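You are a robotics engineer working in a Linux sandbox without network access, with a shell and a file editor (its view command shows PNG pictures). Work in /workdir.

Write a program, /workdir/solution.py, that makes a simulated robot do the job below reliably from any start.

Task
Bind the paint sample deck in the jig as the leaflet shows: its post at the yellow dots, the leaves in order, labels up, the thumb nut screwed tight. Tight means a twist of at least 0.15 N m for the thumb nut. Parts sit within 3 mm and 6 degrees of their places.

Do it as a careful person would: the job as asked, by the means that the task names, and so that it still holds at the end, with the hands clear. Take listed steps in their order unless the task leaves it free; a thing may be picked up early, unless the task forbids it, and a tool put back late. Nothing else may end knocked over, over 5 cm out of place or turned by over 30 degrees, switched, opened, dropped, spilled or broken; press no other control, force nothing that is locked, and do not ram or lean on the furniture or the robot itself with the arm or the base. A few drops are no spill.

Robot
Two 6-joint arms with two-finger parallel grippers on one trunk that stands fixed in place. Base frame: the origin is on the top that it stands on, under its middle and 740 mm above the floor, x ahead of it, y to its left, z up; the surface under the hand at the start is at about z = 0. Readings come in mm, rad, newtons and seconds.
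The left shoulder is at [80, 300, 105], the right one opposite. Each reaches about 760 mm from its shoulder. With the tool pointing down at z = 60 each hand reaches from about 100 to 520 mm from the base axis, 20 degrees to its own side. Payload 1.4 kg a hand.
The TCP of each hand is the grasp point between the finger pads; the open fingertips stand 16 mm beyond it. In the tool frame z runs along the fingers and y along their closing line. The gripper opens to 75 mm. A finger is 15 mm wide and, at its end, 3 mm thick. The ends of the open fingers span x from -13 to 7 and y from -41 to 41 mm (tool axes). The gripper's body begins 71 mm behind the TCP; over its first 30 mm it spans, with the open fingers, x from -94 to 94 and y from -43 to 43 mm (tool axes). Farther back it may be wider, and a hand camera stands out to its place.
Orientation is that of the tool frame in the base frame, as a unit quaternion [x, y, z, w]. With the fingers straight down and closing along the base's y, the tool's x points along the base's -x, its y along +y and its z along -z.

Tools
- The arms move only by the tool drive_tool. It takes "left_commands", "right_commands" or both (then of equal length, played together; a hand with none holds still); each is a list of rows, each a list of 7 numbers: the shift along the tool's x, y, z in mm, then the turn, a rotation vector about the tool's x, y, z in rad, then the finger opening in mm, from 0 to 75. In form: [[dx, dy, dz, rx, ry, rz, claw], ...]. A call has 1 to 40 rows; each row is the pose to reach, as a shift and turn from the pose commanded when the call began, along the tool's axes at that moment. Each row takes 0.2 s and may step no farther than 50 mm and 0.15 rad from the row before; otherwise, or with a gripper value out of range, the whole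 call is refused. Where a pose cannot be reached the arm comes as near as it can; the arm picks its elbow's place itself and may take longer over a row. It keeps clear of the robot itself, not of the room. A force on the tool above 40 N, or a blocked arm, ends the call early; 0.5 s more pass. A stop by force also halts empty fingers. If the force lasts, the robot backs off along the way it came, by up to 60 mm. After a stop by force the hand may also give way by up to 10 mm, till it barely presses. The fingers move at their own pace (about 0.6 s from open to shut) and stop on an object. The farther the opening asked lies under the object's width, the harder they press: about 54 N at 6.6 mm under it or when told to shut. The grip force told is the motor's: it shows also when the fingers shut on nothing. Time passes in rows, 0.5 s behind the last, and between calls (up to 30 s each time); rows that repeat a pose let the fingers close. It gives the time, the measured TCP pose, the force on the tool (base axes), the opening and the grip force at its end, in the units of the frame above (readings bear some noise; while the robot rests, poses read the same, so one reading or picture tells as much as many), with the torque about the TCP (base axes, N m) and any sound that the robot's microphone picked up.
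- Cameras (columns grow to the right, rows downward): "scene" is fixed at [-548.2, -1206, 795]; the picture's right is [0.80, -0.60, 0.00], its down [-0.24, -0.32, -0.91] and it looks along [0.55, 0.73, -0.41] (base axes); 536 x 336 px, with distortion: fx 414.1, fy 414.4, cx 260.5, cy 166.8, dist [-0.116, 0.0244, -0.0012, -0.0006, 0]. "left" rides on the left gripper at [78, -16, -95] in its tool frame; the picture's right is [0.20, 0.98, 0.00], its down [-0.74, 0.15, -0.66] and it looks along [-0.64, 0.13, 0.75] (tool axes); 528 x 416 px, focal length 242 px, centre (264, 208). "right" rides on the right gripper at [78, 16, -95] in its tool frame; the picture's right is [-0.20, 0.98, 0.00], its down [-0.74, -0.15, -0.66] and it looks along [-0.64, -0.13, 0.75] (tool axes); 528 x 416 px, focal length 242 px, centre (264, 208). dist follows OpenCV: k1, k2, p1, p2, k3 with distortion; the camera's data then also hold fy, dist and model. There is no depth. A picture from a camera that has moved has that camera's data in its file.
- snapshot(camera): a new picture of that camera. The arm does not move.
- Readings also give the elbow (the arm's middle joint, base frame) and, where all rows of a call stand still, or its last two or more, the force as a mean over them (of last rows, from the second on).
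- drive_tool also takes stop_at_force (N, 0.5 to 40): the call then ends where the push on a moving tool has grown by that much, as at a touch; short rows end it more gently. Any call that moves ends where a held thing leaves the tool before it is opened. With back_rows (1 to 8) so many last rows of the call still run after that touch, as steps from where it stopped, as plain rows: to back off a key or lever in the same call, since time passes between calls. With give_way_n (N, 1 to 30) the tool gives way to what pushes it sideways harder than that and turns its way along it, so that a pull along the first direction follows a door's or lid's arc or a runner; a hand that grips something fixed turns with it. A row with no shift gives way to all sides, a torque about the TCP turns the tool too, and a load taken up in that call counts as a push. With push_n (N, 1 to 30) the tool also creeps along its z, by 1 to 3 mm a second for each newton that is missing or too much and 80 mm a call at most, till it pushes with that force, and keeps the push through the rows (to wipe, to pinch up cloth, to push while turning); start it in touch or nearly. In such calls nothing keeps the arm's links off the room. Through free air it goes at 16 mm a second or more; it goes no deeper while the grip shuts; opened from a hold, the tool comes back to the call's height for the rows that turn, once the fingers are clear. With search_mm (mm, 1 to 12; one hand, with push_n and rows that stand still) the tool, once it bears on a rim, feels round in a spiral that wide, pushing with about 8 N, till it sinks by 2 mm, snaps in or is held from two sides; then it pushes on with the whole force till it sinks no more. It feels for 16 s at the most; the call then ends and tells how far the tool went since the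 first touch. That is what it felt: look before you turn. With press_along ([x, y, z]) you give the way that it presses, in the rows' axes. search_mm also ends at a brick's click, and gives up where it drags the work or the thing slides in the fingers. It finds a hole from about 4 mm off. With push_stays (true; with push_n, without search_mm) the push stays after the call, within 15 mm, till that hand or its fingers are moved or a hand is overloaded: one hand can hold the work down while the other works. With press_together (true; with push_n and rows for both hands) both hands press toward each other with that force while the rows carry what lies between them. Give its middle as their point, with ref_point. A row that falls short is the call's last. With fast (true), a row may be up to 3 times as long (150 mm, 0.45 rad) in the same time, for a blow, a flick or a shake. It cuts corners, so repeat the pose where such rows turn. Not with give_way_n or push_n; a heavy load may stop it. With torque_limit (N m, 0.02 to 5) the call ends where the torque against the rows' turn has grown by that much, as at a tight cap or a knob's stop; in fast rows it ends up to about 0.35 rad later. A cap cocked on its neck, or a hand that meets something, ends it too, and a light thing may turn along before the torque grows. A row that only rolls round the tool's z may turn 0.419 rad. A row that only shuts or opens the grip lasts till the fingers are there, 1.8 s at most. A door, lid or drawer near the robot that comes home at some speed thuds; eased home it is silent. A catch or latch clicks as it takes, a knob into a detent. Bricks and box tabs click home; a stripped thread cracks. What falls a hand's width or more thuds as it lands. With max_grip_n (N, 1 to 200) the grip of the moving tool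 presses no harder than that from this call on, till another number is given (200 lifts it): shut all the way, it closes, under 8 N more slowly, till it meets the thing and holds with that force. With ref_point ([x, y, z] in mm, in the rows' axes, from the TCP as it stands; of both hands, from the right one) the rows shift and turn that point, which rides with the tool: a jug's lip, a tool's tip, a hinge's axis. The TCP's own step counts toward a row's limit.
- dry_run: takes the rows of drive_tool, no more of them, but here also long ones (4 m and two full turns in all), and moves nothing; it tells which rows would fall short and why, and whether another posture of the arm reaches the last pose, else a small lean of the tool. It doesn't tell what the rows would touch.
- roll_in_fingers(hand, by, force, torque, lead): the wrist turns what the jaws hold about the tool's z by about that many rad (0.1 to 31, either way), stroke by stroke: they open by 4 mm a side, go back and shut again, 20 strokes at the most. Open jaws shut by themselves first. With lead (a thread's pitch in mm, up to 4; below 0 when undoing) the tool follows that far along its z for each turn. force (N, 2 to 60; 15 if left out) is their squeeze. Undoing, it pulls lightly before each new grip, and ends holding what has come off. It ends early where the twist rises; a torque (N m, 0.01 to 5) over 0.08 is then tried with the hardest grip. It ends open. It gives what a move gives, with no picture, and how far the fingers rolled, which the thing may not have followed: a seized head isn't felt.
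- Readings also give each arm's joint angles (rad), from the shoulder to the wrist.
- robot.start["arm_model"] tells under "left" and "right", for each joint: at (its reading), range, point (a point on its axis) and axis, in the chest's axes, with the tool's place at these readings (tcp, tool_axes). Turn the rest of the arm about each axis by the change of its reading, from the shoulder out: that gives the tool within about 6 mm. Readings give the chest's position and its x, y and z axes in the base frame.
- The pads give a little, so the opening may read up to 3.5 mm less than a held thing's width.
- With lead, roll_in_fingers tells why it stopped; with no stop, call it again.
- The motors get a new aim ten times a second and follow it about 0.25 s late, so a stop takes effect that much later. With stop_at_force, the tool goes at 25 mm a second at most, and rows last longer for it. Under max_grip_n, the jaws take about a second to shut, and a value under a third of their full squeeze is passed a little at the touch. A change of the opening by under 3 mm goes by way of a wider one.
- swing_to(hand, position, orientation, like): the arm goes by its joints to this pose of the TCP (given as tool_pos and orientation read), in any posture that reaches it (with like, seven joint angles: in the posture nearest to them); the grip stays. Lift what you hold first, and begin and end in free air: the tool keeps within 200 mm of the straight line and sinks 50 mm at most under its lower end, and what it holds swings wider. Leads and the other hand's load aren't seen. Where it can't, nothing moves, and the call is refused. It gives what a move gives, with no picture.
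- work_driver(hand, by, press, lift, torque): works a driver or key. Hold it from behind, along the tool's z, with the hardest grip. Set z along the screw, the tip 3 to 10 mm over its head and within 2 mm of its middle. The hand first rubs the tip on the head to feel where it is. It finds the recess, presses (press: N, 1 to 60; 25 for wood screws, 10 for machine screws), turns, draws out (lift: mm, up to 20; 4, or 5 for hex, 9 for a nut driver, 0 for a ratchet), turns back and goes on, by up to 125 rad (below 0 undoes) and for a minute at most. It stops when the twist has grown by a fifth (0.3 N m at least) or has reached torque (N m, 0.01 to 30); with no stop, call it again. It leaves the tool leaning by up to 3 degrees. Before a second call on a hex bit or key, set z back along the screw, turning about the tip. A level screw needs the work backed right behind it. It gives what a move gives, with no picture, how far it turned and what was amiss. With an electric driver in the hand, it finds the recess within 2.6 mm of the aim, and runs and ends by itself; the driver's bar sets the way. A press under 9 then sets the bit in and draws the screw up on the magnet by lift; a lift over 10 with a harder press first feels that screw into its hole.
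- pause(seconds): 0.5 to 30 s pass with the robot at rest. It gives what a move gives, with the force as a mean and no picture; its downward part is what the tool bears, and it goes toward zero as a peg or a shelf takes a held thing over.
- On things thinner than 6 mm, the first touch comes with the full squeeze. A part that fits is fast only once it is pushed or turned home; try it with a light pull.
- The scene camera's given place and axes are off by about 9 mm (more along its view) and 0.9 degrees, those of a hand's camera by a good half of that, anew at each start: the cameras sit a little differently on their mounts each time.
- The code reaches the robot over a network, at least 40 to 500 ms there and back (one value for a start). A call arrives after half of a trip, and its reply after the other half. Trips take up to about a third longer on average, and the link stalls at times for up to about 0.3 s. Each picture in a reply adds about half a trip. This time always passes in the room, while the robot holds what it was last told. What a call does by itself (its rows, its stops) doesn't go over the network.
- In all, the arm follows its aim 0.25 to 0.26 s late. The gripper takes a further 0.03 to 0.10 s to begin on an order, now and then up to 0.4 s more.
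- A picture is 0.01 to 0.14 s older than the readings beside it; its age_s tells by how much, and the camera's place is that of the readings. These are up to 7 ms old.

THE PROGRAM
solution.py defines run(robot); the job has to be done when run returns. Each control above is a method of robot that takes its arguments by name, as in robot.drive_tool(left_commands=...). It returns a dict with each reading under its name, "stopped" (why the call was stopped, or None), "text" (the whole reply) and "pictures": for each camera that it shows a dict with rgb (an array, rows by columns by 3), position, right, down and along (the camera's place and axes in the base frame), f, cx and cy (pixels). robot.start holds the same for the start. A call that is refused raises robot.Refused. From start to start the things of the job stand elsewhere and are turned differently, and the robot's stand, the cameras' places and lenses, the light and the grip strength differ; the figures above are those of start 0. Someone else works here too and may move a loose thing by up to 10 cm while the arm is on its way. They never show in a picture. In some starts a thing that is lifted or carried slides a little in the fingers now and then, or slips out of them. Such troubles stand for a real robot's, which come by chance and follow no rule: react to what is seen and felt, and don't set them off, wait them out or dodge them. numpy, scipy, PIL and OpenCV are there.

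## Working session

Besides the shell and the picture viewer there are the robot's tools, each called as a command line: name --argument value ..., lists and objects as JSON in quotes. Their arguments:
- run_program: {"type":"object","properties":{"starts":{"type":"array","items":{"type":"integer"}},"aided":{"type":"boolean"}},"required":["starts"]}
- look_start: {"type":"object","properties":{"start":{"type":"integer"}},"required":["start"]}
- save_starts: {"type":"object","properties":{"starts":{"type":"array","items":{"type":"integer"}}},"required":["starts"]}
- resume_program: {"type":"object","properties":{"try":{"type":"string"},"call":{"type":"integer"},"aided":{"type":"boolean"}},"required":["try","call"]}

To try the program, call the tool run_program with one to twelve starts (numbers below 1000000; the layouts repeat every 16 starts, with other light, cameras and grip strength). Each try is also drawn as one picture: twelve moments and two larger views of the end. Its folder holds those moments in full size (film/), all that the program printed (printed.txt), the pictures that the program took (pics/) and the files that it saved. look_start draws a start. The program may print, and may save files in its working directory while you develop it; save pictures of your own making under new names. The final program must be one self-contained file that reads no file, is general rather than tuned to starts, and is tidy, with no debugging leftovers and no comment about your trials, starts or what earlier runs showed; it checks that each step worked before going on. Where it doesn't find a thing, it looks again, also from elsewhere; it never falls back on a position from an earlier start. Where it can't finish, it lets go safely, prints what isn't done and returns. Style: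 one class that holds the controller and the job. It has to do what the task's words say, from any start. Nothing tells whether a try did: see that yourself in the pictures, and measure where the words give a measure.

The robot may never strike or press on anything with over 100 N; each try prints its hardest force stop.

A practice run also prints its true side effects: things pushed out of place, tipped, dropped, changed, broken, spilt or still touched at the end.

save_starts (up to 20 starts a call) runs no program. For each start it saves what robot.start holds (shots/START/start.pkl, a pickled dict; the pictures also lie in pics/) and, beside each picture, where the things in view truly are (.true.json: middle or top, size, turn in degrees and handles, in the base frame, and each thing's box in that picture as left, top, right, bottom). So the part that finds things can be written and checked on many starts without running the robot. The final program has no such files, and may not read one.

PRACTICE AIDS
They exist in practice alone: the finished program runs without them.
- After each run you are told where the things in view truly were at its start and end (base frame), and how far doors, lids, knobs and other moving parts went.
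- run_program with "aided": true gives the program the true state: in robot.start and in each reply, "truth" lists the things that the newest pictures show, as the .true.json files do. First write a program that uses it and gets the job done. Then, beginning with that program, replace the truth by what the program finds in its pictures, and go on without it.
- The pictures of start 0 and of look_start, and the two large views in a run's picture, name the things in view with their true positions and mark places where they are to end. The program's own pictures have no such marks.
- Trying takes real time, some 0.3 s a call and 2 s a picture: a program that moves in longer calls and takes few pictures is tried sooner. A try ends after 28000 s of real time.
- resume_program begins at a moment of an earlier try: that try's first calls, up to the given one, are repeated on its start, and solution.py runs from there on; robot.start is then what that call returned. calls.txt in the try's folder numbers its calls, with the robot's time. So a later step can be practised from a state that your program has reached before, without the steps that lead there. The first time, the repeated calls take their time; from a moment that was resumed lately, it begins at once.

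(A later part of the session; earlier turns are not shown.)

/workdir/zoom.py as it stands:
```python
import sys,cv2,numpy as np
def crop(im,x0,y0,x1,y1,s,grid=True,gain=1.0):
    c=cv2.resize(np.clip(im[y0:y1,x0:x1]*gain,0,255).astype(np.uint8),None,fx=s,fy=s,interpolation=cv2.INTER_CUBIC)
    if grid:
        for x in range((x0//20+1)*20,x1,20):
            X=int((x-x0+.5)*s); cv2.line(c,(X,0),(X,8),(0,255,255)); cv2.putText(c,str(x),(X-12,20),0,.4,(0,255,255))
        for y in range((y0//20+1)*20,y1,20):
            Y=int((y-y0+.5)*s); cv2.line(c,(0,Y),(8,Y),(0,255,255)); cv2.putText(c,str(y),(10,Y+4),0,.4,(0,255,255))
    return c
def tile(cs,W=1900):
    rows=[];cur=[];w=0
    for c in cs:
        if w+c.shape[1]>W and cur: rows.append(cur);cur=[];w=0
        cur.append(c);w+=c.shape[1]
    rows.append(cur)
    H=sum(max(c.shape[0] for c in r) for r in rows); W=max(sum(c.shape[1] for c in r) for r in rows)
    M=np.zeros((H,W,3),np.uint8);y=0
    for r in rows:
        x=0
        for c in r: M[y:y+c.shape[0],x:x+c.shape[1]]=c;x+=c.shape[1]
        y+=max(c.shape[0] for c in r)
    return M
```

run_program --starts '[335,329,330,331,327,324,320,323,322,328,334,325]' --aided true

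```text
start 335: the program ran to its end; ended at 33 s after 19 calls; force stops 0; side effects: none; picture: runs/024_start335/film.png
truly, at the start (base frame, mm): binding jig middle [280.0, 50.0, 31.0], turned -90.0 degrees; back cover middle [109.0, -143.0, 23.0], turned 131.0 degrees; purple sample leaf middle [281.0, 307.0, 20.0], turned -94.0 degrees; blue sample leaf middle [335.0, -213.0, 20.0], turned -180.0 degrees; teal sample leaf middle [290.0, 443.0, 20.0], turned -94.0 degrees; green sample leaf middle [273.0, 172.0, 20.0], turned -94.0 degrees; yellow sample leaf middle [471.0, -213.0, 20.0], turned -180.0 degrees; orange sample leaf middle [286.0, 375.0, 20.0], turned -94.0 degrees; red sample leaf middle [277.0, 239.0, 20.0], turned -94.0 degrees; front cover middle [267.0, -213.0, 20.0], turned -180.0 degrees; thumb nut middle [156.0, -284.0, 10.0], turned -141.0 degrees; cover board middle [335.0, -213.0, 12.0], turned -180.0 degrees; leaf board middle [281.0, 307.0, 9.0], turned -94.0 degrees; blue printed t-shirt middle [365.0, -437.0, 37.0], its own corners (two of the hem, then the upper outer ends) [[285.0, -445.0, 6.0], [358.0, -429.0, 5.0], [411.0, -537.0, 5.0], [309.0, -367.0, 5.0]], the middle of its top edge [457.0, -461.0, 6.0], 20% lying open; sample deck leaflet middle [506.0, 159.0, 133.0], turned -87.0 degrees; shirt tub middle [370.0, -450.0, 45.0], turned -90.0 degrees
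truly, at the end (base frame, mm): binding jig middle [280.0, 50.0, 31.0], turned -90.0 degrees; back cover middle [109.0, -143.0, 23.0], turned 131.0 degrees; purple sample leaf middle [281.0, 307.0, 20.0], turned -94.0 degrees; blue sample leaf middle [335.0, -213.0, 20.0], turned -180.0 degrees; teal sample leaf middle [290.0, 443.0, 20.0], turned -94.0 degrees; green sample leaf middle [273.0, 172.0, 20.0], turned -94.0 degrees; yellow sample leaf middle [471.0, -213.0, 20.0], turned -180.0 degrees; orange sample leaf middle [286.0, 375.0, 20.0], turned -94.0 degrees; red sample leaf middle [277.0, 239.0, 20.0], turned -94.0 degrees; front cover middle [267.0, -213.0, 20.0], turned -180.0 degrees; black washer middle [197.0, -178.0, 20.0], turned -180.0 degrees; thumb nut middle [156.0, -284.0, 10.0], turned -141.0 degrees; cover board middle [335.0, -213.0, 12.0], turned -180.0 degrees; blue printed t-shirt middle [365.0, -437.0, 37.0], its own corners (two of the hem, then the upper outer ends) [[285.0, -445.0, 6.0], [358.0, -429.0, 5.0], [411.0, -537.0, 5.0], [309.0, -367.0, 5.0]], the middle of its top edge [457.0, -461.0, 6.0], 20% lying open; shirt tub middle [370.0, -450.0, 45.0], turned -90.0 degrees; leaf board middle [281.0, 307.0, 9.0], turned -94.0 degrees
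truly, parts that move: yellow gift box front wall turns from 90 (shut) to 0 (open) degrees: -0 at the start, -0 to -0 on the way, -0 at the end
Traceback (most recent call last):
  File "solution.py", line 1424, in run
    for t in (b.jig,*b.parts): b.find(t)
                               ~~~~~~^^^
  File "solution.py", line 968, in find
    require(thing.base is not None, f"the {thing.name} isn't to be seen")
    ~~~~~~~^^^^^^^^^^^^^^^^^^^^^^^^^^^^^^^^^^^^^^^^^^^^^^^^^^^^^^^^^^^^^^
  File "solution.py", line 474, in require
    raise RuntimeError(trouble)
RuntimeError: the thumb nut isn't to be seen

start 329: the program ran to its end; ended at 44 s after 19 calls; force stops 0; side effects: none; picture: runs/024_start329/film.png
truly, at the start (base frame, mm): binding jig middle [330.0, 50.0, 31.0], turned -90.0 degrees; back cover middle [453.0, -213.0, 38.0], turned 180.0 degrees; purple sample leaf middle [331.0, 297.0, 20.0], turned -93.0 degrees; blue sample leaf middle [385.0, -213.0, 20.0], turned 180.0 degrees; teal sample leaf middle [337.0, 433.0, 20.0], turned -93.0 degrees; green sample leaf middle [325.0, 161.0, 20.0], turned -93.0 degrees; yellow sample leaf middle [521.0, -213.0, 20.0], turned 180.0 degrees; orange sample leaf middle [334.0, 365.0, 20.0], turned -93.0 degrees; red sample leaf middle [328.0, 229.0, 20.0], turned -93.0 degrees; front cover middle [317.0, -213.0, 20.0], turned 180.0 degrees; leaf board middle [331.0, 297.0, 9.0], turned -93.0 degrees; cover board middle [385.0, -213.0, 12.0], turned 180.0 degrees; blue printed t-shirt middle [415.0, -437.0, 37.0], its own corners (two of the hem, then the upper outer ends) [[335.0, -445.0, 6.0], [408.0, -429.0, 5.0], [461.0, -537.0, 5.0], [359.0, -367.0, 5.0]], the middle of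 its top edge [507.0, -461.0, 6.0], 20% lying open; shirt tub middle [420.0, -450.0, 45.0], turned -90.0 degrees; sample deck leaflet middle [572.0, 206.0, 133.0], turned -87.0 degrees; yellow gift box back wall middle [379.0, 420.0, -188.0], turned to -0.0 degrees (shut 90.0, open 0.0)
truly, at the end (base frame, mm): binding jig middle [330.0, 50.0, 31.0], turned -90.0 degrees; back cover middle [453.0, -213.0, 38.0], turned 180.0 degrees; purple sample leaf middle [331.0, 297.0, 20.0], turned -93.0 degrees; blue sample leaf middle [385.0, -213.0, 20.0], turned 180.0 degrees; teal sample leaf middle [337.0, 433.0, 20.0], turned -93.0 degrees; green sample leaf middle [325.0, 161.0, 20.0], turned -93.0 degrees; yellow sample leaf middle [521.0, -213.0, 20.0], turned 180.0 degrees; orange sample leaf middle [334.0, 365.0, 20.0], turned -93.0 degrees; red sample leaf middle [328.0, 229.0, 20.0], turned -93.0 degrees; front cover middle [317.0, -213.0, 20.0], turned 180.0 degrees; black washer middle [247.0, -178.0, 20.0], turned 180.0 degrees; thumb nut middle [261.0, -306.0, 10.0], turned -151.0 degrees; cover board middle [385.0, -213.0, 12.0], turned 180.0 degrees; blue printed t-shirt middle [415.0, -437.0, 37.0], its own corners (two of the hem, then the upper outer ends) [[335.0, -445.0, 6.0], [408.0, -429.0, 5.0], [461.0, -537.0, 5.0], [359.0, -367.0, 5.0]], the middle of its top edge [507.0, -461.0, 6.0], 20% lying open; shirt tub middle [420.0, -450.0, 45.0], turned -90.0 degrees; leaf board middle [331.0, 297.0, 9.0], turned -93.0 degrees
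truly, parts that move: yellow gift box back wall turns from 90 (shut) to 0 (open) degrees: -0 at the start, -0 to -0 on the way, -0 at the end; yellow gift box front wall turns from 90 (shut) to 0 (open) degrees: -0 at the start, -0 to -0 on the way, -0 at the end
Traceback (most recent call last):
  File "solution.py", line 1424, in run
    for t in (b.jig,*b.parts): b.find(t)
                               ~~~~~~^^^
  File "solution.py", line 968, in find
    require(thing.base is not None, f"the {thing.name} isn't to be seen")
    ~~~~~~~^^^^^^^^^^^^^^^^^^^^^^^^^^^^^^^^^^^^^^^^^^^^^^^^^^^^^^^^^^^^^^
  File "solution.py", line 474, in require
    raise RuntimeError(trouble)
RuntimeError: the thumb nut isn't to be seen

start 330: the program ran to its end; ended at 22 s after 21 calls; force stops 0; side effects: none; picture: runs/024_start330/film.png
truly, at the start (base frame, mm): binding jig middle [330.0, 50.0, 31.0], turned -90.0 degrees; back cover middle [453.0, -213.0, 38.0], turned 180.0 degrees; purple sample leaf middle [339.0, 311.0, 20.0], turned -96.0 degrees; blue sample leaf middle [385.0, -213.0, 20.0], turned 180.0 degrees; teal sample leaf middle [353.0, 446.0, 20.0], turned -96.0 degrees; green sample leaf middle [325.0, 175.0, 20.0], turned -96.0 degrees; yellow sample leaf middle [521.0, -213.0, 20.0], turned 180.0 degrees; orange sample leaf middle [346.0, 378.0, 20.0], turned -96.0 degrees; red sample leaf middle [332.0, 243.0, 20.0], turned -96.0 degrees; front cover middle [317.0, -213.0, 20.0], turned 180.0 degrees; thumb nut middle [220.0, -308.0, 8.0], turned -68.0 degrees; leaf board middle [339.0, 311.0, 9.0], turned -96.0 degrees; cover board middle [385.0, -213.0, 12.0], turned 180.0 degrees; blue printed t-shirt middle [415.0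, -437.0, 37.0], its own corners (two of the hem, then the upper outer ends) [[335.0, -445.0, 6.0], [408.0, -429.0, 5.0], [461.0, -537.0, 5.0], [359.0, -367.0, 5.0]], the middle of its top edge [507.0, -461.0, 6.0], 20% lying open; shirt tub middle [420.0, -450.0, 45.0], turned -90.0 degrees; sample deck leaflet middle [570.0, 129.0, 133.0], turned -94.0 degrees
truly, at the end (base frame, mm): binding jig middle [330.0, 50.0, 31.0], turned -90.0 degrees; back cover middle [453.0, -213.0, 38.0], turned 180.0 degrees; purple sample leaf middle [339.0, 311.0, 20.0], turned -96.0 degrees; blue sample leaf middle [385.0, -213.0, 20.0], turned 180.0 degrees; teal sample leaf middle [353.0, 446.0, 20.0], turned -96.0 degrees; green sample leaf middle [325.0, 175.0, 20.0], turned -96.0 degrees; yellow sample leaf middle [521.0, -213.0, 20.0], turned 180.0 degrees; orange sample leaf middle [346.0, 378.0, 20.0], turned -96.0 degrees; red sample leaf middle [332.0, 243.0, 20.0], turned -96.0 degrees; front cover middle [317.0, -213.0, 20.0], turned 180.0 degrees; black washer middle [247.0, -178.0, 20.0], turned 180.0 degrees; thumb nut middle [220.0, -308.0, 8.0], turned -68.0 degrees; leaf board middle [339.0, 311.0, 9.0], turned -96.0 degrees; cover board middle [385.0, -213.0, 12.0], turned 180.0 degrees; blue printed t-shirt middle [415.0, -437.0, 37.0], its own corners (two of the hem, then the upper outer ends) [[335.0, -445.0, 6.0], [408.0, -429.0, 5.0], [461.0, -537.0, 5.0], [359.0, -367.0, 5.0]], the middle of its top edge [507.0, -461.0, 6.0], 20% lying open; sample deck leaflet middle [570.0, 129.0, 133.0], turned -94.0 degrees

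start 331: the program ran to its end; ended at 17 s after 19 calls; force stops 0; side effects: none; picture: runs/024_start331/film.png
truly, at the start (base frame, mm): binding jig middle [353.0, 42.0, 31.0], turned -106.0 degrees; back cover middle [440.0, -256.0, 37.0], turned -177.0 degrees; purple sample leaf middle [317.0, 303.0, 20.0], turned -88.0 degrees; blue sample leaf middle [385.0, -213.0, 20.0], turned -180.0 degrees; teal sample leaf middle [312.0, 439.0, 20.0], turned -88.0 degrees; green sample leaf middle [322.0, 167.0, 20.0], turned -88.0 degrees; yellow sample leaf middle [521.0, -213.0, 20.0], turned -180.0 degrees; orange sample leaf middle [314.0, 371.0, 20.0], turned -88.0 degrees; red sample leaf middle [319.0, 235.0, 20.0], turned -88.0 degrees; front cover middle [317.0, -213.0, 20.0], turned -180.0 degrees; black washer middle [247.0, -178.0, 20.0], turned -180.0 degrees; thumb nut middle [246.0, -275.0, 15.0], turned -142.0 degrees; cover board middle [385.0, -213.0, 12.0], turned 180.0 degrees; leaf board middle [317.0, 303.0, 9.0], turned -88.0 degrees; blue printed t-shirt middle [415.0, -437.0, 37.0], its own corners (two of the hem, then the upper outer ends) [[335.0, -445.0, 6.0], [408.0, -429.0, 5.0], [461.0, -537.0, 5.0], [359.0, -367.0, 5.0]], the middle of its top edge [507.0, -461.0, 6.0], 20% lying open; shirt tub middle [420.0, -450.0, 45.0], turned -90.0 degrees
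truly, at the end (base frame, mm): binding jig middle [353.0, 42.0, 31.0], turned -106.0 degrees; back cover middle [440.0, -256.0, 37.0], turned -177.0 degrees; purple sample leaf middle [317.0, 303.0, 20.0], turned -88.0 degrees; blue sample leaf middle [385.0, -213.0, 20.0], turned -180.0 degrees; teal sample leaf middle [312.0, 439.0, 20.0], turned -88.0 degrees; green sample leaf middle [322.0, 167.0, 20.0], turned -88.0 degrees; yellow sample leaf middle [521.0, -213.0, 20.0], turned -180.0 degrees; orange sample leaf middle [314.0, 371.0, 20.0], turned -88.0 degrees; red sample leaf middle [319.0, 235.0, 20.0], turned -88.0 degrees; front cover middle [317.0, -213.0, 20.0], turned -180.0 degrees; black washer middle [247.0, -178.0, 20.0], turned -180.0 degrees; thumb nut middle [246.0, -275.0, 15.0], turned -142.0 degrees; cover board middle [385.0, -213.0, 12.0], turned 180.0 degrees; leaf board middle [317.0, 303.0, 9.0], turned -88.0 degrees; blue printed t-shirt middle [415.0, -437.0, 37.0], its own corners (two of the hem, then the upper outer ends) [[335.0, -445.0, 6.0], [408.0, -429.0, 5.0], [461.0, -537.0, 5.0], [359.0, -367.0, 5.0]], the middle of its top edge [507.0, -461.0, 6.0], 20% lying open; shirt tub middle [420.0, -450.0, 45.0], turned -90.0 degrees

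start 327: the program ran to its end; ended at 50 s after 151 calls; force stops 0; side effects: none; picture: runs/024_start327/film.png
truly, at the start (base frame, mm): binding jig middle [280.0, 50.0, 31.0], turned -90.0 degrees; back cover middle [116.0, -105.0, 20.0], turned 169.0 degrees; purple sample leaf middle [247.0, 310.0, 20.0], turned -89.0 degrees; blue sample leaf middle [333.0, -216.0, 20.0], turned -177.0 degrees; teal sample leaf middle [244.0, 446.0, 20.0], turned -89.0 degrees; green sample leaf middle [250.0, 174.0, 20.0], turned -89.0 degrees; yellow sample leaf middle [469.0, -210.0, 20.0], turned -177.0 degrees; orange sample leaf middle [245.0, 378.0, 20.0], turned -89.0 degrees; red sample leaf middle [248.0, 242.0, 20.0], turned -89.0 degrees; front cover middle [265.0, -220.0, 20.0], turned -177.0 degrees; thumb nut middle [168.0, -242.0, 15.0], turned 141.0 degrees; cover board middle [333.0, -216.0, 12.0], turned -177.0 degrees; blue printed t-shirt middle [365.0, -437.0, 37.0], its own corners (two of the hem, then the upper outer ends) [[285.0, -445.0, 6.0], [358.0, -429.0, 5.0], [411.0, -537.0, 5.0], [309.0, -367.0, 5.0]], the middle of its top edge [457.0, -461.0, 6.0], 20% lying open; shirt tub middle [370.0, -450.0, 45.0], turned -90.0 degrees; sample deck leaflet middle [508.0, 147.0, 133.0], turned -85.0 degrees; leaf board middle [247.0, 310.0, 9.0], turned -89.0 degrees
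truly, at the end (base frame, mm): binding jig middle [280.0, 50.0, 31.0], turned -90.0 degrees; back cover middle [116.0, -105.0, 20.0], turned 169.0 degrees; purple sample leaf middle [247.0, 310.0, 20.0], turned -89.0 degrees; blue sample leaf middle [333.0, -216.0, 20.0], turned -177.0 degrees; teal sample leaf middle [244.0, 446.0, 20.0], turned -89.0 degrees; green sample leaf middle [250.0, 174.0, 20.0], turned -89.0 degrees; yellow sample leaf middle [469.0, -210.0, 20.0], turned -177.0 degrees; orange sample leaf middle [245.0, 378.0, 20.0], turned -89.0 degrees; red sample leaf middle [248.0, 242.0, 20.0], turned -89.0 degrees; front cover middle [265.0, -220.0, 20.0], turned -177.0 degrees; black washer middle [194.0, -188.0, 20.0], turned -177.0 degrees; thumb nut middle [168.0, -242.0, 15.0], turned 141.0 degrees; leaf board middle [247.0, 310.0, 9.0], turned -89.0 degrees; cover board middle [333.0, -216.0, 12.0], turned -177.0 degrees; sample deck leaflet middle [508.0, 147.0, 133.0], turned -85.0 degrees; blue printed t-shirt middle [365.0, -437.0, 37.0], its own corners (two of the hem, then the upper outer ends) [[285.0, -445.0, 6.0], [358.0, -429.0, 5.0], [411.0, -537.0, 5.0], [309.0, -367.0, 5.0]], the middle of its top edge [457.0, -461.0, 6.0], 20% lying open

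start 324: the program ran to its end; ended at 22 s after 21 calls; force stops 0; side effects: none; picture: runs/024_start324/film.png
truly, at the start (base frame, mm): binding jig middle [330.0, 50.0, 31.0], turned -90.0 degrees; back cover middle [190.0, -327.0, 20.0], turned 179.0 degrees; purple sample leaf middle [336.0, 309.0, 20.0], turned -101.0 degrees; blue sample leaf middle [385.0, -213.0, 20.0], turned 180.0 degrees; teal sample leaf middle [362.0, 442.0, 20.0], turned -101.0 degrees; green sample leaf middle [310.0, 175.0, 20.0], turned -101.0 degrees; yellow sample leaf middle [521.0, -213.0, 20.0], turned 180.0 degrees; orange sample leaf middle [349.0, 375.0, 20.0], turned -101.0 degrees; red sample leaf middle [323.0, 242.0, 20.0], turned -101.0 degrees; front cover middle [317.0, -213.0, 20.0], turned 180.0 degrees; black washer middle [247.0, -178.0, 20.0], turned 180.0 degrees; thumb nut middle [247.0, -248.0, 15.0], turned 180.0 degrees; leaf board middle [336.0, 309.0, 9.0], turned -101.0 degrees; cover board middle [385.0, -213.0, 12.0], turned 180.0 degrees; blue printed t-shirt middle [415.0, -437.0, 37.0], its own corners (two of the hem, then the upper outer ends) [[335.0, -445.0, 6.0], [408.0, -429.0, 5.0], [461.0, -537.0, 5.0], [359.0, -367.0, 5.0]], the middle of its top edge [507.0, -461.0, 6.0], 20% lying open; shirt tub middle [420.0, -450.0, 45.0], turned -90.0 degrees
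truly, at the end (base frame, mm): binding jig middle [330.0, 50.0, 31.0], turned -90.0 degrees; back cover middle [190.0, -327.0, 20.0], turned 179.0 degrees; purple sample leaf middle [336.0, 309.0, 20.0], turned -101.0 degrees; blue sample leaf middle [385.0, -213.0, 20.0], turned 180.0 degrees; teal sample leaf middle [362.0, 442.0, 20.0], turned -101.0 degrees; green sample leaf middle [310.0, 175.0, 20.0], turned -101.0 degrees; yellow sample leaf middle [521.0, -213.0, 20.0], turned 180.0 degrees; orange sample leaf middle [349.0, 375.0, 20.0], turned -101.0 degrees; red sample leaf middle [323.0, 242.0, 20.0], turned -101.0 degrees; front cover middle [317.0, -213.0, 20.0], turned 180.0 degrees; black washer middle [247.0, -178.0, 20.0], turned 180.0 degrees; thumb nut middle [247.0, -248.0, 15.0], turned 180.0 degrees; leaf board middle [336.0, 309.0, 9.0], turned -101.0 degrees; cover board middle [385.0, -213.0, 12.0], turned 180.0 degrees; blue printed t-shirt middle [415.0, -437.0, 37.0], its own corners (two of the hem, then the upper outer ends) [[335.0, -445.0, 6.0], [408.0, -429.0, 5.0], [461.0, -537.0, 5.0], [359.0, -367.0, 5.0]], the middle of its top edge [507.0, -461.0, 6.0], 20% lying open; sample deck leaflet middle [570.0, 120.0, 133.0], turned -90.0 degrees

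start 320: the program ran to its end; ended at 42 s after 19 calls; force stops 0; side effects: none; picture: runs/024_start320/film.png
truly, at the start (base frame, mm): binding jig middle [330.0, 50.0, 31.0], turned -90.0 degrees; back cover middle [594.0, -219.0, 20.0], turned 169.0 degrees; purple sample leaf middle [282.0, 293.0, 20.0], turned -80.0 degrees; blue sample leaf middle [385.0, -213.0, 20.0], turned 180.0 degrees; teal sample leaf middle [260.0, 427.0, 20.0], turned -80.0 degrees; green sample leaf middle [305.0, 159.0, 20.0], turned -80.0 degrees; yellow sample leaf middle [521.0, -213.0, 20.0], turned 180.0 degrees; orange sample leaf middle [271.0, 360.0, 20.0], turned -80.0 degrees; red sample leaf middle [293.0, 226.0, 20.0], turned -80.0 degrees; front cover middle [317.0, -213.0, 20.0], turned 180.0 degrees; cover board middle [385.0, -213.0, 12.0], turned 180.0 degrees; leaf board middle [282.0, 293.0, 9.0], turned -80.0 degrees; blue printed t-shirt middle [415.0, -437.0, 37.0], its own corners (two of the hem, then the upper outer ends) [[335.0, -445.0, 6.0], [408.0, -429.0, 5.0], [461.0, -537.0, 5.0], [359.0, -367.0, 5.0]], the middle of its top edge [507.0, -461.0, 6.0], 20% lying open; shirt tub middle [420.0, -450.0, 45.0], turned -90.0 degrees; sample deck leaflet middle [558.0, 125.0, 133.0], turned -87.0 degrees
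truly, at the end (base frame, mm): binding jig middle [330.0, 50.0, 31.0], turned -90.0 degrees; back cover middle [594.0, -219.0, 20.0], turned 169.0 degrees; purple sample leaf middle [282.0, 293.0, 20.0], turned -80.0 degrees; blue sample leaf middle [385.0, -213.0, 20.0], turned 180.0 degrees; teal sample leaf middle [260.0, 427.0, 20.0], turned -80.0 degrees; green sample leaf middle [305.0, 159.0, 20.0], turned -80.0 degrees; yellow sample leaf middle [521.0, -213.0, 20.0], turned 180.0 degrees; orange sample leaf middle [271.0, 360.0, 20.0], turned -80.0 degrees; red sample leaf middle [293.0, 226.0, 20.0], turned -80.0 degrees; front cover middle [317.0, -213.0, 20.0], turned 180.0 degrees; black washer middle [247.0, -178.0, 20.0], turned 180.0 degrees; thumb nut middle [239.0, -223.0, 15.0], turned -122.0 degrees; cover board middle [385.0, -213.0, 12.0], turned 180.0 degrees; leaf board middle [282.0, 293.0, 9.0], turned -80.0 degrees; blue printed t-shirt middle [415.0, -437.0, 37.0], its own corners (two of the hem, then the upper outer ends) [[335.0, -445.0, 6.0], [408.0, -429.0, 5.0], [461.0, -537.0, 5.0], [359.0, -367.0, 5.0]], the middle of its top edge [507.0, -461.0, 6.0], 20% lying open; shirt tub middle [420.0, -450.0, 45.0], turned -90.0 degrees
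Traceback (most recent call last):
  File "solution.py", line 1424, in run
    for t in (b.jig,*b.parts): b.find(t)
                               ~~~~~~^^^
  File "solution.py", line 968, in find
    require(thing.base is not None, f"the {thing.name} isn't to be seen")
    ~~~~~~~^^^^^^^^^^^^^^^^^^^^^^^^^^^^^^^^^^^^^^^^^^^^^^^^^^^^^^^^^^^^^^
  File "solution.py", line 474, in require
    raise RuntimeError(trouble)
RuntimeError: the back cover isn't to be seen

start 323: the program ran to its end; ended at 15 s after 19 calls; force stops 0; side effects: none; picture: runs/024_start323/film.png
truly, at the start (base frame, mm): binding jig middle [330.0, 50.0, 31.0], turned -90.0 degrees; back cover middle [600.0, -210.0, 20.0], turned -7.0 degrees; purple sample leaf middle [272.0, 307.0, 20.0], turned -78.0 degrees; blue sample leaf middle [385.0, -213.0, 20.0], turned -180.0 degrees; teal sample leaf middle [244.0, 440.0, 20.0], turned -78.0 degrees; green sample leaf middle [301.0, 174.0, 20.0], turned -78.0 degrees; yellow sample leaf middle [521.0, -213.0, 20.0], turned -180.0 degrees; orange sample leaf middle [258.0, 374.0, 20.0], turned -78.0 degrees; red sample leaf middle [287.0, 241.0, 20.0], turned -78.0 degrees; front cover middle [317.0, -213.0, 20.0], turned -180.0 degrees; thumb nut middle [226.0, -261.0, 15.0], turned -45.0 degrees; cover board middle [385.0, -213.0, 12.0], turned -180.0 degrees; blue printed t-shirt middle [415.0, -437.0, 37.0], its own corners (two of the hem, then the upper outer ends) [[335.0, -445.0, 6.0], [408.0, -429.0, 5.0], [461.0, -537.0, 5.0], [359.0, -367.0, 5.0]], the middle of its top edge [507.0, -461.0, 6.0], 20% lying open; leaf board middle [272.0, 307.0, 9.0], turned -78.0 degrees; shirt tub middle [420.0, -450.0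, 45.0], turned -90.0 degrees; sample deck leaflet middle [564.0, 135.0, 133.0], turned -92.0 degrees
truly, at the end (base frame, mm): binding jig middle [330.0, 50.0, 31.0], turned -90.0 degrees; back cover middle [600.0, -210.0, 20.0], turned -7.0 degrees; purple sample leaf middle [272.0, 307.0, 20.0], turned -78.0 degrees; blue sample leaf middle [385.0, -213.0, 20.0], turned -180.0 degrees; teal sample leaf middle [244.0, 440.0, 20.0], turned -78.0 degrees; green sample leaf middle [301.0, 174.0, 20.0], turned -78.0 degrees; yellow sample leaf middle [521.0, -213.0, 20.0], turned -180.0 degrees; orange sample leaf middle [258.0, 374.0, 20.0], turned -78.0 degrees; red sample leaf middle [287.0, 241.0, 20.0], turned -78.0 degrees; front cover middle [317.0, -213.0, 20.0], turned -180.0 degrees; thumb nut middle [226.0, -261.0, 15.0], turned -45.0 degrees; cover board middle [385.0, -213.0, 12.0], turned -180.0 degrees; leaf board middle [272.0, 307.0, 9.0], turned -78.0 degrees; blue printed t-shirt middle [415.0, -437.0, 37.0], its own corners (two of the hem, then the upper outer ends) [[335.0, -445.0, 6.0], [408.0, -429.0, 5.0], [461.0, -537.0, 5.0], [359.0, -367.0, 5.0]], the middle of its top edge [507.0, -461.0, 6.0], 20% lying open; shirt tub middle [420.0, -450.0, 45.0], turned -90.0 degrees; sample deck leaflet middle [564.0, 135.0, 133.0], turned -92.0 degrees

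start 322: the program ran to its end; ended at 13 s after 18 calls; force stops 0; side effects: none; picture: runs/024_start322/film.png
truly, at the start (base frame, mm): binding jig middle [330.0, 50.0, 31.0], turned -90.0 degrees; back cover middle [152.0, -250.0, 20.0], turned -8.0 degrees; purple sample leaf middle [331.0, 312.0, 20.0], turned -94.0 degrees; blue sample leaf middle [385.0, -213.0, 20.0], turned -180.0 degrees; teal sample leaf middle [341.0, 448.0, 20.0], turned -94.0 degrees; green sample leaf middle [321.0, 176.0, 20.0], turned -94.0 degrees; yellow sample leaf middle [521.0, -213.0, 20.0], turned -180.0 degrees; orange sample leaf middle [336.0, 380.0, 20.0], turned -94.0 degrees; red sample leaf middle [326.0, 244.0, 20.0], turned -94.0 degrees; front cover middle [317.0, -213.0, 20.0], turned -180.0 degrees; leaf board middle [331.0, 312.0, 9.0], turned -94.0 degrees; cover board middle [385.0, -213.0, 12.0], turned -180.0 degrees; blue printed t-shirt middle [415.0, -437.0, 37.0], its own corners (two of the hem, then the upper outer ends) [[335.0, -445.0, 6.0], [408.0, -429.0, 5.0], [461.0, -537.0, 5.0], [359.0, -367.0, 5.0]], the middle of its top edge [507.0, -461.0, 6.0], 20% lying open; shirt tub middle [420.0, -450.0, 45.0], turned -90.0 degrees; sample deck leaflet middle [566.0, 160.0, 133.0], turned -94.0 degrees; yellow gift box lid flap middle [556.0, 420.0, -188.0], turned to 0.0 degrees (shut 90.0, open 0.0)
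truly, at the end (base frame, mm): binding jig middle [330.0, 50.0, 31.0], turned -90.0 degrees; back cover middle [152.0, -250.0, 20.0], turned -8.0 degrees; purple sample leaf middle [331.0, 312.0, 20.0], turned -94.0 degrees; blue sample leaf middle [385.0, -213.0, 20.0], turned -180.0 degrees; teal sample leaf middle [341.0, 448.0, 20.0], turned -94.0 degrees; green sample leaf middle [321.0, 176.0, 20.0], turned -94.0 degrees; yellow sample leaf middle [521.0, -213.0, 20.0], turned -180.0 degrees; orange sample leaf middle [336.0, 380.0, 20.0], turned -94.0 degrees; red sample leaf middle [326.0, 244.0, 20.0], turned -94.0 degrees; front cover middle [317.0, -213.0, 20.0], turned -180.0 degrees; black washer middle [247.0, -178.0, 20.0], turned -180.0 degrees; thumb nut middle [223.0, -243.0, 15.0], turned -62.0 degrees; leaf board middle [331.0, 312.0, 9.0], turned -94.0 degrees; cover board middle [385.0, -213.0, 12.0], turned -180.0 degrees; blue printed t-shirt middle [415.0, -437.0, 37.0], its own corners (two of the hem, then the upper outer ends) [[335.0, -445.0, 6.0], [408.0, -429.0, 5.0], [461.0, -537.0, 5.0], [359.0, -367.0, 5.0]], the middle of its top edge [507.0, -461.0, 6.0], 20% lying open; shirt tub middle [420.0, -450.0, 45.0], turned -90.0 degrees
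truly, parts that move: yellow gift box lid flap turns from 90 (shut) to 0 (open) degrees: 0 at the start, 0 to 0 on the way, 0 at the end

start 328: the program ran to its end; ended at 25 s after 31 calls; force stops 0; side effects: none; picture: runs/024_start328/film.png
truly, at the start (base frame, mm): binding jig middle [330.0, 50.0, 31.0], turned -90.0 degrees; back cover middle [182.0, -190.0, 25.0], turned 150.0 degrees; purple sample leaf middle [311.0, 312.0, 20.0], turned -85.0 degrees; blue sample leaf middle [380.0, -213.0, 20.0], turned -179.0 degrees; teal sample leaf middle [300.0, 447.0, 20.0], turned -85.0 degrees; green sample leaf middle [322.0, 176.0, 20.0], turned -85.0 degrees; yellow sample leaf middle [516.0, -211.0, 20.0], turned -179.0 degrees; orange sample leaf middle [306.0, 380.0, 20.0], turned -85.0 degrees; red sample leaf middle [316.0, 244.0, 20.0], turned -85.0 degrees; front cover middle [313.0, -214.0, 20.0], turned -179.0 degrees; thumb nut middle [245.0, -357.0, 7.0], turned -61.0 degrees; cover board middle [380.0, -213.0, 12.0], turned -179.0 degrees; leaf board middle [311.0, 312.0, 9.0], turned -85.0 degrees; blue printed t-shirt middle [415.0, -437.0, 37.0], its own corners (two of the hem, then the upper outer ends) [[335.0, -445.0, 6.0], [408.0, -429.0, 5.0], [461.0, -537.0, 5.0], [359.0, -367.0, 5.0]], the middle of its top edge [507.0, -461.0, 6.0], 20% lying open; shirt tub middle [420.0, -450.0, 45.0], turned -90.0 degrees; sample deck leaflet middle [552.0, 144.0, 133.0], turned -90.0 degrees
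truly, at the end (base frame, mm): binding jig middle [330.0, 50.0, 31.0], turned -90.0 degrees; back cover middle [182.0, -190.0, 25.0], turned 150.0 degrees; purple sample leaf middle [311.0, 312.0, 20.0], turned -85.0 degrees; blue sample leaf middle [380.0, -213.0, 20.0], turned -179.0 degrees; teal sample leaf middle [300.0, 447.0, 20.0], turned -85.0 degrees; green sample leaf middle [322.0, 176.0, 20.0], turned -85.0 degrees; yellow sample leaf middle [516.0, -211.0, 20.0], turned -179.0 degrees; orange sample leaf middle [306.0, 380.0, 20.0], turned -85.0 degrees; red sample leaf middle [316.0, 244.0, 20.0], turned -85.0 degrees; front cover middle [313.0, -214.0, 20.0], turned -179.0 degrees; black washer middle [242.0, -181.0, 20.0], turned -179.0 degrees; thumb nut middle [245.0, -357.0, 7.0], turned -61.0 degrees; leaf board middle [311.0, 312.0, 9.0], turned -85.0 degrees; cover board middle [380.0, -213.0, 12.0], turned -179.0 degrees; blue printed t-shirt middle [415.0, -437.0, 37.0], its own corners (two of the hem, then the upper outer ends) [[335.0, -445.0, 6.0], [408.0, -429.0, 5.0], [461.0, -537.0, 5.0], [359.0, -367.0, 5.0]], the middle of its top edge [507.0, -461.0, 6.0], 20% lying open; sample deck leaflet middle [552.0, 144.0, 133.0], turned -90.0 degrees

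start 334: the program ran to its end; ended at 22 s after 21 calls; force stops 0; side effects: none; picture: runs/024_start334/film.png
truly, at the start (base frame, mm): binding jig middle [330.0, 50.0, 31.0], turned -90.0 degrees; back cover middle [208.0, -261.0, 27.0], turned -16.0 degrees; purple sample leaf middle [329.0, 298.0, 20.0], turned -92.0 degrees; blue sample leaf middle [385.0, -213.0, 20.0], turned 180.0 degrees; teal sample leaf middle [333.0, 434.0, 20.0], turned -92.0 degrees; green sample leaf middle [324.0, 162.0, 20.0], turned -92.0 degrees; yellow sample leaf middle [521.0, -213.0, 20.0], turned 180.0 degrees; orange sample leaf middle [331.0, 366.0, 20.0], turned -92.0 degrees; red sample leaf middle [327.0, 230.0, 20.0], turned -92.0 degrees; front cover middle [317.0, -213.0, 20.0], turned 180.0 degrees; thumb nut middle [263.0, -236.0, 15.0], turned 174.0 degrees; leaf board middle [329.0, 298.0, 9.0], turned -92.0 degrees; cover board middle [385.0, -213.0, 12.0], turned 180.0 degrees; blue printed t-shirt middle [415.0, -437.0, 37.0], its own corners (two of the hem, then the upper outer ends) [[335.0, -445.0, 6.0], [408.0, -429.0, 5.0], [461.0, -537.0, 5.0], [359.0, -367.0, 5.0]], the middle of its top edge [507.0, -461.0, 6.0], 20% lying open; shirt tub middle [420.0, -450.0, 45.0], turned -90.0 degrees; sample deck leaflet middle [560.0, 183.0, 133.0], turned -90.0 degrees
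truly, at the end (base frame, mm): binding jig middle [330.0, 50.0, 31.0], turned -90.0 degrees; back cover middle [208.0, -261.0, 27.0], turned -16.0 degrees; purple sample leaf middle [329.0, 298.0, 20.0], turned -92.0 degrees; blue sample leaf middle [385.0, -213.0, 20.0], turned 180.0 degrees; teal sample leaf middle [333.0, 434.0, 20.0], turned -92.0 degrees; green sample leaf middle [324.0, 162.0, 20.0], turned -92.0 degrees; yellow sample leaf middle [521.0, -213.0, 20.0], turned 180.0 degrees; orange sample leaf middle [331.0, 366.0, 20.0], turned -92.0 degrees; red sample leaf middle [327.0, 230.0, 20.0], turned -92.0 degrees; front cover middle [317.0, -213.0, 20.0], turned 180.0 degrees; black washer middle [247.0, -178.0, 20.0], turned -180.0 degrees; thumb nut middle [263.0, -236.0, 15.0], turned 174.0 degrees; leaf board middle [329.0, 298.0, 9.0], turned -92.0 degrees; cover board middle [385.0, -213.0, 12.0], turned 180.0 degrees; sample deck leaflet middle [560.0, 183.0, 133.0], turned -90.0 degrees; blue printed t-shirt middle [415.0, -437.0, 37.0], its own corners (two of the hem, then the upper outer ends) [[335.0, -445.0, 6.0], [408.0, -429.0, 5.0], [461.0, -537.0, 5.0], [359.0, -367.0, 5.0]], the middle of its top edge [507.0, -461.0, 6.0], 20% lying open

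start 325: the program ran to its end; ended at 14 s after 19 calls; force stops 0; side effects: none; picture: runs/024_start325/film.png
truly, at the start (base frame, mm): binding jig middle [280.0, 50.0, 31.0], turned -90.0 degrees; back cover middle [403.0, -213.0, 38.0], turned 180.0 degrees; purple sample leaf middle [253.0, 301.0, 20.0], turned -89.0 degrees; blue sample leaf middle [335.0, -213.0, 20.0], turned 180.0 degrees; teal sample leaf middle [251.0, 437.0, 20.0], turned -89.0 degrees; green sample leaf middle [254.0, 165.0, 20.0], turned -89.0 degrees; yellow sample leaf middle [471.0, -213.0, 20.0], turned 180.0 degrees; orange sample leaf middle [252.0, 369.0, 20.0], turned -89.0 degrees; red sample leaf middle [254.0, 233.0, 20.0], turned -89.0 degrees; front cover middle [267.0, -213.0, 20.0], turned 180.0 degrees; thumb nut middle [189.0, -270.0, 15.0], turned 3.0 degrees; cover board middle [335.0, -213.0, 12.0], turned 180.0 degrees; blue printed t-shirt middle [365.0, -437.0, 37.0], its own corners (two of the hem, then the upper outer ends) [[285.0, -445.0, 6.0], [358.0, -429.0, 5.0], [411.0, -537.0, 5.0], [309.0, -367.0, 5.0]], the middle of its top edge [457.0, -461.0, 6.0], 20% lying open; leaf board middle [253.0, 301.0, 9.0], turned -89.0 degrees; shirt tub middle [370.0, -450.0, 45.0], turned -90.0 degrees; sample deck leaflet middle [524.0, 123.0, 133.0], turned -86.0 degrees
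truly, at the end (base frame, mm): binding jig middle [280.0, 50.0, 31.0], turned -90.0 degrees; back cover middle [403.0, -213.0, 38.0], turned 180.0 degrees; purple sample leaf middle [253.0, 301.0, 20.0], turned -89.0 degrees; blue sample leaf middle [335.0, -213.0, 20.0], turned 180.0 degrees; teal sample leaf middle [251.0, 437.0, 20.0], turned -89.0 degrees; green sample leaf middle [254.0, 165.0, 20.0], turned -89.0 degrees; yellow sample leaf middle [471.0, -213.0, 20.0], turned 180.0 degrees; orange sample leaf middle [252.0, 369.0, 20.0], turned -89.0 degrees; red sample leaf middle [254.0, 233.0, 20.0], turned -89.0 degrees; front cover middle [267.0, -213.0, 20.0], turned 180.0 degrees; black washer middle [197.0, -178.0, 20.0], turned 180.0 degrees; thumb nut middle [189.0, -270.0, 15.0], turned 3.0 degrees; leaf board middle [253.0, 301.0, 9.0], turned -89.0 degrees; cover board middle [335.0, -213.0, 12.0], turned 180.0 degrees; blue printed t-shirt middle [365.0, -437.0, 37.0], its own corners (two of the hem, then the upper outer ends) [[285.0, -445.0, 6.0], [358.0, -429.0, 5.0], [411.0, -537.0, 5.0], [309.0, -367.0, 5.0]], the middle of its top edge [457.0, -461.0, 6.0], 20% lying open; shirt tub middle [370.0, -450.0, 45.0], turned -90.0 degrees
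```

```bash
cd /workdir; for d in runs/024_*; do echo == $d; grep -v "^  dry" $d/dev.txt | grep -E "found|back|nut|washer|direct False|reach|STOP" | cut -c1-190; echo dry $(grep -c "^  dry" $d/dev.txt); done; cat t22.py; cat lab.py
```

```text
== runs/024_start320
Traceback (most recent call last):
RuntimeError: the back cover isn't to be seen
dry 0
== runs/024_start322
found 6 [('bac', np.float64(151.0), np.float64(-252.0), 1), ('was', np.float64(247.0), np.float64(-180.0), 2), ('thu', np.float64(230.0), np.float64(-246.0), 28)]
back cover calls 2 cpu 0.3 right head 143 lean [ 0.2  -0.16] tip [57.  0. 20.] 19.0 direct True normal [-0.01 -0.  ]
washer calls 1 cpu 0.1 right head 46 lean [-0.21 -0.21] tip [ 0.  0. -4.] 19.0 direct True normal [-0.03 -0.03]
thumb nut calls 1 cpu 0.1 right head 153 lean [-0.18  0.13] tip [  0.   0. -11.] 19.0 direct True normal [-0.4   0.24]
dry 1
== runs/024_start323
found 8 [('bac', np.float64(601.0), np.float64(-214.0), 4), ('was', np.float64(247.0), np.float64(-182.0), 1), ('thu', np.float64(229.0), np.float64(-265.0), 3)]
back cover calls 1 cpu 0.7 right head 67 lean [-0.31 -0.51] tip [57.  0. 20.] 19.0 direct True normal [-0.07  0.  ]
washer calls 1 cpu 0.1 right head 72 lean [-0.09 -0.26] tip [ 0.  0. -4.] 19.0 direct True normal [-0.01 -0.01]
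thumb nut calls 1 cpu 0.3 right head -46 lean [-0.22  0.2 ] tip [  0.   0. -11.] 19.0 direct True normal [-0.05  0.01]
dry 0
== runs/024_start324
found 10 [('bac', np.float64(188.0), np.float64(-322.0), 0), ('was', np.float64(247.0), np.float64(-174.0), 4), ('thu', np.float64(247.0), np.float64(-244.0), 2)]
back cover calls 1 cpu 0.2 right head 8 lean [-0.42 -0.05] tip [57.  0. 20.] 19.0 direct True normal [0.   0.01]
washer calls 1 cpu 0.1 right head 57 lean [-0.18 -0.27] tip [ 0.  0. -4.] 19.0 direct True normal [-0.04 -0.05]
thumb nut calls 1 cpu 0.1 right head 43 lean [-0.22 -0.18] tip [  0.   0. -11.] 19.0 direct True normal [-0.04  0.  ]
dry 3
== runs/024_start325
found 6 [('bac', np.float64(405.0), np.float64(-213.0), 0), ('was', np.float64(198.0), np.float64(-178.0), 9), ('thu', np.float64(190.0), np.float64(-270.0), 3)]
back cover calls 1 cpu 0.3 right head -10 lean [-0.18  0.03] tip [57.  0. 20.] 19.0 direct True normal [-0.01 -0.  ]
washer calls 3 cpu 0.1 right head 12 lean [-0.3 -0.1] tip [ 0.  0. -4.] 19.0 direct True normal [-0.13 -0.07]
thumb nut calls 1 cpu 0.1 right head 69 lean [-0.12 -0.15] tip [  0.   0. -11.] 19.0 direct True normal [-0.06  0.01]
dry 2
== runs/024_start327
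found 10 [('bac', np.float64(116.0), np.float64(-107.0), 1), ('was', np.float64(194.0), np.float64(-191.0), 9), ('thu', np.float64(168.0), np.float64(-244.0), 10)]
back cover calls 4 cpu 0.3 right head 19 lean [-0.24 -0.09] tip [57.  0. 20.] 19.0 direct True normal [ 0.01 -0.01]
washer calls 6 cpu 0.3 right head 23 lean [-0.27 -0.18] tip [ 0.  0. -4.] 19.0 direct True normal [-0.12 -0.11]
thumb nut calls 123 cpu 7.9 right head 5 lean [-0.18  0.02] tip [  0.   0. -11.] 19.0 direct False normal [-0.18  0.02]
dry 133
== runs/024_start328
found 6 [('bac', np.float64(183.0), np.float64(-193.0), 5), ('was', np.float64(241.0), np.float64(-184.0), 1), ('thu', np.float64(245.0), np.float64(-361.0), 1)]
back cover calls 16 cpu 2.4 right head 0 lean [-0.17  0.  ] tip [57.  0. 20.] 19.0 direct False normal [-0.09  0.  ]
yellow leaf calls 1 cpu 0.4 right head 91 lean [ 0.   -0.34] tip [-20.   0.  -5.] 19.0 direct False normal [-0.  0.]
washer calls 1 cpu 0.1 right head 85 lean [-0.04 -0.24] tip [ 0.  0. -4.] 19.0 direct True normal [-0.01  0.02]
the thumb nut is out of reach 0
dry 15
== runs/024_start329
Traceback (most recent call last):
RuntimeError: the thumb nut isn't to be seen
dry 0
== runs/024_start330
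found 10 [('bac', np.float64(453.0), np.float64(-212.0), 0), ('was', np.float64(245.0), np.float64(-176.0), 3), ('thu', np.float64(220.0), np.float64(-309.0), 17)]
back cover calls 1 cpu 0.4 right head -30 lean [-0.22  0.12] tip [57.  0. 20.] 19.0 direct True normal [ 0.   -0.01]
washer calls 1 cpu 0.1 right head 57 lean [-0.16 -0.25] tip [ 0.  0. -4.] 19.0 direct True normal [-0.03 -0.04]
thumb nut calls 1 cpu 0.3 right head -58 lean [-0.37  0.19] tip [  0.   0. -11.] 19.0 direct True normal [-0.02 -0.29]
dry 3
== runs/024_start331
found 8 [('bac', np.float64(439.0), np.float64(-255.0), 12), ('was', np.float64(246.0), np.float64(-179.0), 0), ('thu', np.float64(248.0), np.float64(-278.0), 62)]
back cover calls 1 cpu 1.5 right head 92 lean [-0.01 -0.03] tip [57.  0. 20.] 19.0 direct True normal [-0.  -0.2]
yellow leaf calls 1 cpu 0.3 right head 90 lean [-0.   -0.27] tip [ 0.  0. -5.] 19.0 direct False normal [-0.   -0.01]
washer calls 1 cpu 0.1 right head 69 lean [-0.1  -0.24] tip [ 0.  0. -4.] 19.0 direct True normal [-0.01 -0.  ]
thumb nut calls 1 cpu 0.4 right head -3 lean [-0.6   0.32] tip [  0.   0. -11.] 19.0 direct False normal [-0.83  0.32]
dry 0
== runs/024_start334
found 10 [('bac', np.float64(212.0), np.float64(-264.0), 10), ('was', np.float64(248.0), np.float64(-182.0), 1), ('thu', np.float64(263.0), np.float64(-240.0), 47)]
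back cover calls 1 cpu 0.3 right head 136 lean [ 0.07 -0.24] tip [57.  0. 20.] 19.0 direct True normal [-0.18  0.  ]
yellow leaf calls 1 cpu 0.7 right head 90 lean [-0.   -0.42] tip [-20.   0.  -5.] 19.0 direct False normal [0. 0.]
washer calls 1 cpu 0.1 right head 72 lean [-0.09 -0.25] tip [ 0.  0. -4.] 19.0 direct True normal [-0.01 -0.  ]
thumb nut calls 1 cpu 0.7 right head -98 lean [-0.63  0.11] tip [  0.   0. -11.] 19.0 direct True normal [-0.61 -0.4 ]
dry 3
== runs/024_start335
Traceback (most recent call last):
RuntimeError: the thumb nut isn't to be seen
dry 0
from lab import *
# t22.py run:call:name ... spot() diagnostics on survey pictures without cached states
ims=[]
for a in sys.argv[1:]:
    run,c,name=a.split(':'); c=int(c); L=load(run); b=binder(L)
    for x in b.arms: b.picture(x,L[0][2])
    for n,k,r in L[1:c]:
        if 'left_tool_pos' in r: b.take_readings(r)
    arm=b.arms[L[c][1]['camera']=='right']; v=b.picture(arm,L[c][2]); t=next(t for t in b.things if t.name.startswith(name)); tc=inverse(b.camera(arm))
    ff=b.fit_thing; out=[]
    def spy(view,thing,start,spread,coarse,reach=5):
        f=ff(view,thing,start,spread,coarse,reach)
        if f: P=inverse(tc)@f.pose; print('  ',P[:3,3].round(),round(heading_of(P)/DEG),round(tilt_of(P)/DEG),len(f.index),round(f.quality,2),round(f.colour,2),round(f.shown,2),round(f.merit,3),[np.round(colour_score(v.past_load,[p],f.pose[None]),2).ravel() for p in t.probes])
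        return f
    b.fit_thing=spy; print(a); ok=b.spot(v,t); print(ok,ok and b.placed(t)[:3,3].round())
    ims.append(overlay(v,[(t.shape,inverse(b.camera(arm))@b.placed(t))] if ok else [],1))
while len(ims)%3: ims.append(0*ims[0])
cv2.imwrite('v/a.png',np.vstack([np.hstack(ims[i:i+3]) for i in range(0,len(ims),3)]))
import pickle,glob,json,sys,time
open('/tmp/all.py','w').write(''.join(open(_f).read() for _f in sorted(glob.glob('/workdir/src/*.py')))); exec(compile(open('/tmp/all.py').read(),'/tmp/all.py','exec'))
from zoom import crop,tile
np.set_printoptions(precision=2,suppress=True,linewidth=200)
class Lazy(dict):
    def __getitem__(s,k):
        v=dict.__getitem__(s,k); return cv2.imdecode(np.frombuffer(v,np.uint8),1) if k=='rgb' else v
def load(run,pics=True):
    f=open(glob.glob(f'/workdir/runs/{run}*/log.pkl')[0],'rb'); L=[]
    while True:
        try: n,k,r=pickle.load(f)
        except Exception: return L
        if pics and r.get('pictures'): r['pictures']={c:Lazy(p) for c,p in r['pictures'].items()}
        L.append((n,k,r))
def binder(L): return DeckBinder(SimpleNamespace(start=L[0][2]))
def show(rgb,s=1,gamma=.8): return cv2.resize((255*(np.asarray(rgb)[::-1,::-1,::-1]/255)**gamma).astype(np.uint8),None,fx=s,fy=s,interpolation=cv2.INTER_CUBIC)
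def overlay(v,items,s=2,gamma=.8,box=None):
    im=cv2.resize((255*(v.rgb[...,::-1]/255)**gamma).astype(np.uint8),None,fx=s,fy=s,interpolation=cv2.INTER_CUBIC)
    for it in items:
        sh,T=it[:2]
        if len(it)>2 and it[2] is not None: i,good=it[2].index,it[2].good
        else: i=visible_edges(v,sh,T); good=np.ones(len(i))*2
        for u,g in zip(project(v,carry(T,sh.point[i])),good): cv2.circle(im,tuple(((u+.5)*s*16-8).astype(int)),12,[(0,0,255),(0,255,0),(255,255,0)][int(g)],-1,cv2.LINE_AA,4)
    im=im[::-1,::-1]
    if box is not None: im=im[max(0,int(box[1]*s)):int(box[3]*s),max(0,int(box[0]*s)):int(box[2]*s)]
    return im.copy()
def first(f):
    r=pickle.load(open(f+'/log.pkl','rb'))[2]
    for p in r['pictures'].values(): p['rgb']=cv2.imdecode(np.frombuffer(p['rgb'],np.uint8),1)
    return r
NAMES={'binding jig':'jig','black washer':'washer'}
def truth_of(L):
    T={}
    for n,k,r in L:
        tr=r.get('truth') or []
        for t in (tr['things'] if isinstance(tr,dict) else tr): T[NAMES.get(t['name'],t['name'].replace(' sample',''))]=t
    return T
def true_pose(t,name):
    x,y,z=t['centre']; h=(t['yaw']+90)*DEG
    if name=='jig': return flat(x,y,0,h)
    return flat(x,y,{'back cover':z-16.5,'thumb nut':z+6.5}.get(name,z+1),h)
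class Replay:
    class Refused(Exception): pass
    class End(BaseException): pass
    def __init__(s,L,stop=10**9): s.L=L; s.start=L[0][2]; s.n=0; s.stop=stop; s.last={}; s.truth={}; s.t=0
    def __getattr__(s,name):
        def call(**k):
            if s.n+1>=len(s.L) or s.n>=s.stop: raise s.End()
            s.n+=1; n,kw,r=s.L[s.n]
            if n!=name: print('DIVERGED at',s.n,n,name); raise s.End()
            s.t=r.get('time_s',s.t); tr=r.get('truth') or []; s.truth.update({t['name']:t for t in (tr['things'] if isinstance(tr,dict) else tr)}); s.last={**s.last,**r}; return r
        return call
def replay(run,stop=10**9,quiet=True,src=None):
    """re-runs the try's own program on its log up to call stop; gives the binder and the log"""
    import io,contextlib,os
    L=load(run); code=open(src or glob.glob(f'/workdir/runs/{run}*/solution.py')[0]).read(); g={'__name__':'sol'}; exec(compile(code.replace("open('dev.txt','w')","__import__('sys').stdout" if not quiet else "open('/dev/null','w')"),'sol','exec'),g); R=Replay(L,stop); g['Logger']=lambda r:r; box=[]
    init=g['DeckBinder'].__init__
    def grab(s,r): box.append(s); init(s,r)
    g['DeckBinder'].__init__=grab
    if 'restore' in g:
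        rs=g['restore']
        def grab2(*a): box.append(rs(*a)); return box[-1]
        g['restore']=grab2
    with contextlib.redirect_stdout(io.StringIO() if quiet else sys.stdout):
        try: g['run'](R)
        except (Replay.End,SystemExit): pass
    return box[0],L

def freeze(b):
    d=dict(b.__dict__); d.pop('robot'); keep=[(a,a.view) for a in b.arms]; sh=[(t,t.shape,t.probes) for t in b.things]
    for a in b.arms: a.view=None
    for t in b.things: t.shape=None
    s=pickle.dumps(d)
    for a,v in keep: a.view=v
    for t,x,p in sh: t.shape=x
    return s
def thaw(s):
    b=DeckBinder.__new__(DeckBinder); b.__dict__.update(pickle.loads(s))
    for t,(n,shape,probes) in zip(b.things,THINGS):
        t.shape=shape
        if t is not b.jig: t.probes=probes
    b.jig.shape=jig_shape(min(9,len(b.stack))); return b
_cache={}
def states(run):
    """binder states just before each snapshot of a run (cached), and its log"""
    import os,io,contextlib
    if run in _cache: return _cache[run]
    L=load(run); f='/tmp/st_%s.pkl'%run
    if not os.path.exists(f):
        S={}; box=[]
        class Rec(Replay):
            def __getattr__(s,name):
                c=Replay.__getattr__(s,name)
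                def call(**k):
                    if name=='snapshot': S[s.n+1]=freeze(box[0]); __import__('gc').collect()
                    return c(**k)
                return call
        code=open(glob.glob(f'/workdir/runs/{run}*/solution.py')[0]).read(); g={'__name__':'sol'}; exec(compile(code.replace("open('dev.txt','w')","open('/dev/null','w')"),'sol','exec'),g); R=Rec(L,int(os.environ.get('STOP',10**9))); g['Logger']=lambda r:r
        init=g['DeckBinder'].__init__
        def grab(s,r): box.append(s); init(s,r)
        g['DeckBinder'].__init__=grab
        if 'restore' in g:
            rs=g['restore']
            def grab2(*a): box.append(rs(*a)); return box[-1]
            g['restore']=grab2
        try: g['run'](R)
        except (Replay.End,SystemExit): pass
        pickle.dump(S,open(f,'wb'))
    _cache[run]=pickle.load(open(f,'rb')),L
    return _cache[run]
def at(run,c):
    """binder before picture c, the arm, the view and the truth so far"""
    S,L=states(run); b=thaw(S[c]); arm=b.arms[L[c][1]['camera']=='right']; return b,arm,b.picture(arm,L[c][2]),truth_of(L[:c+1])
```

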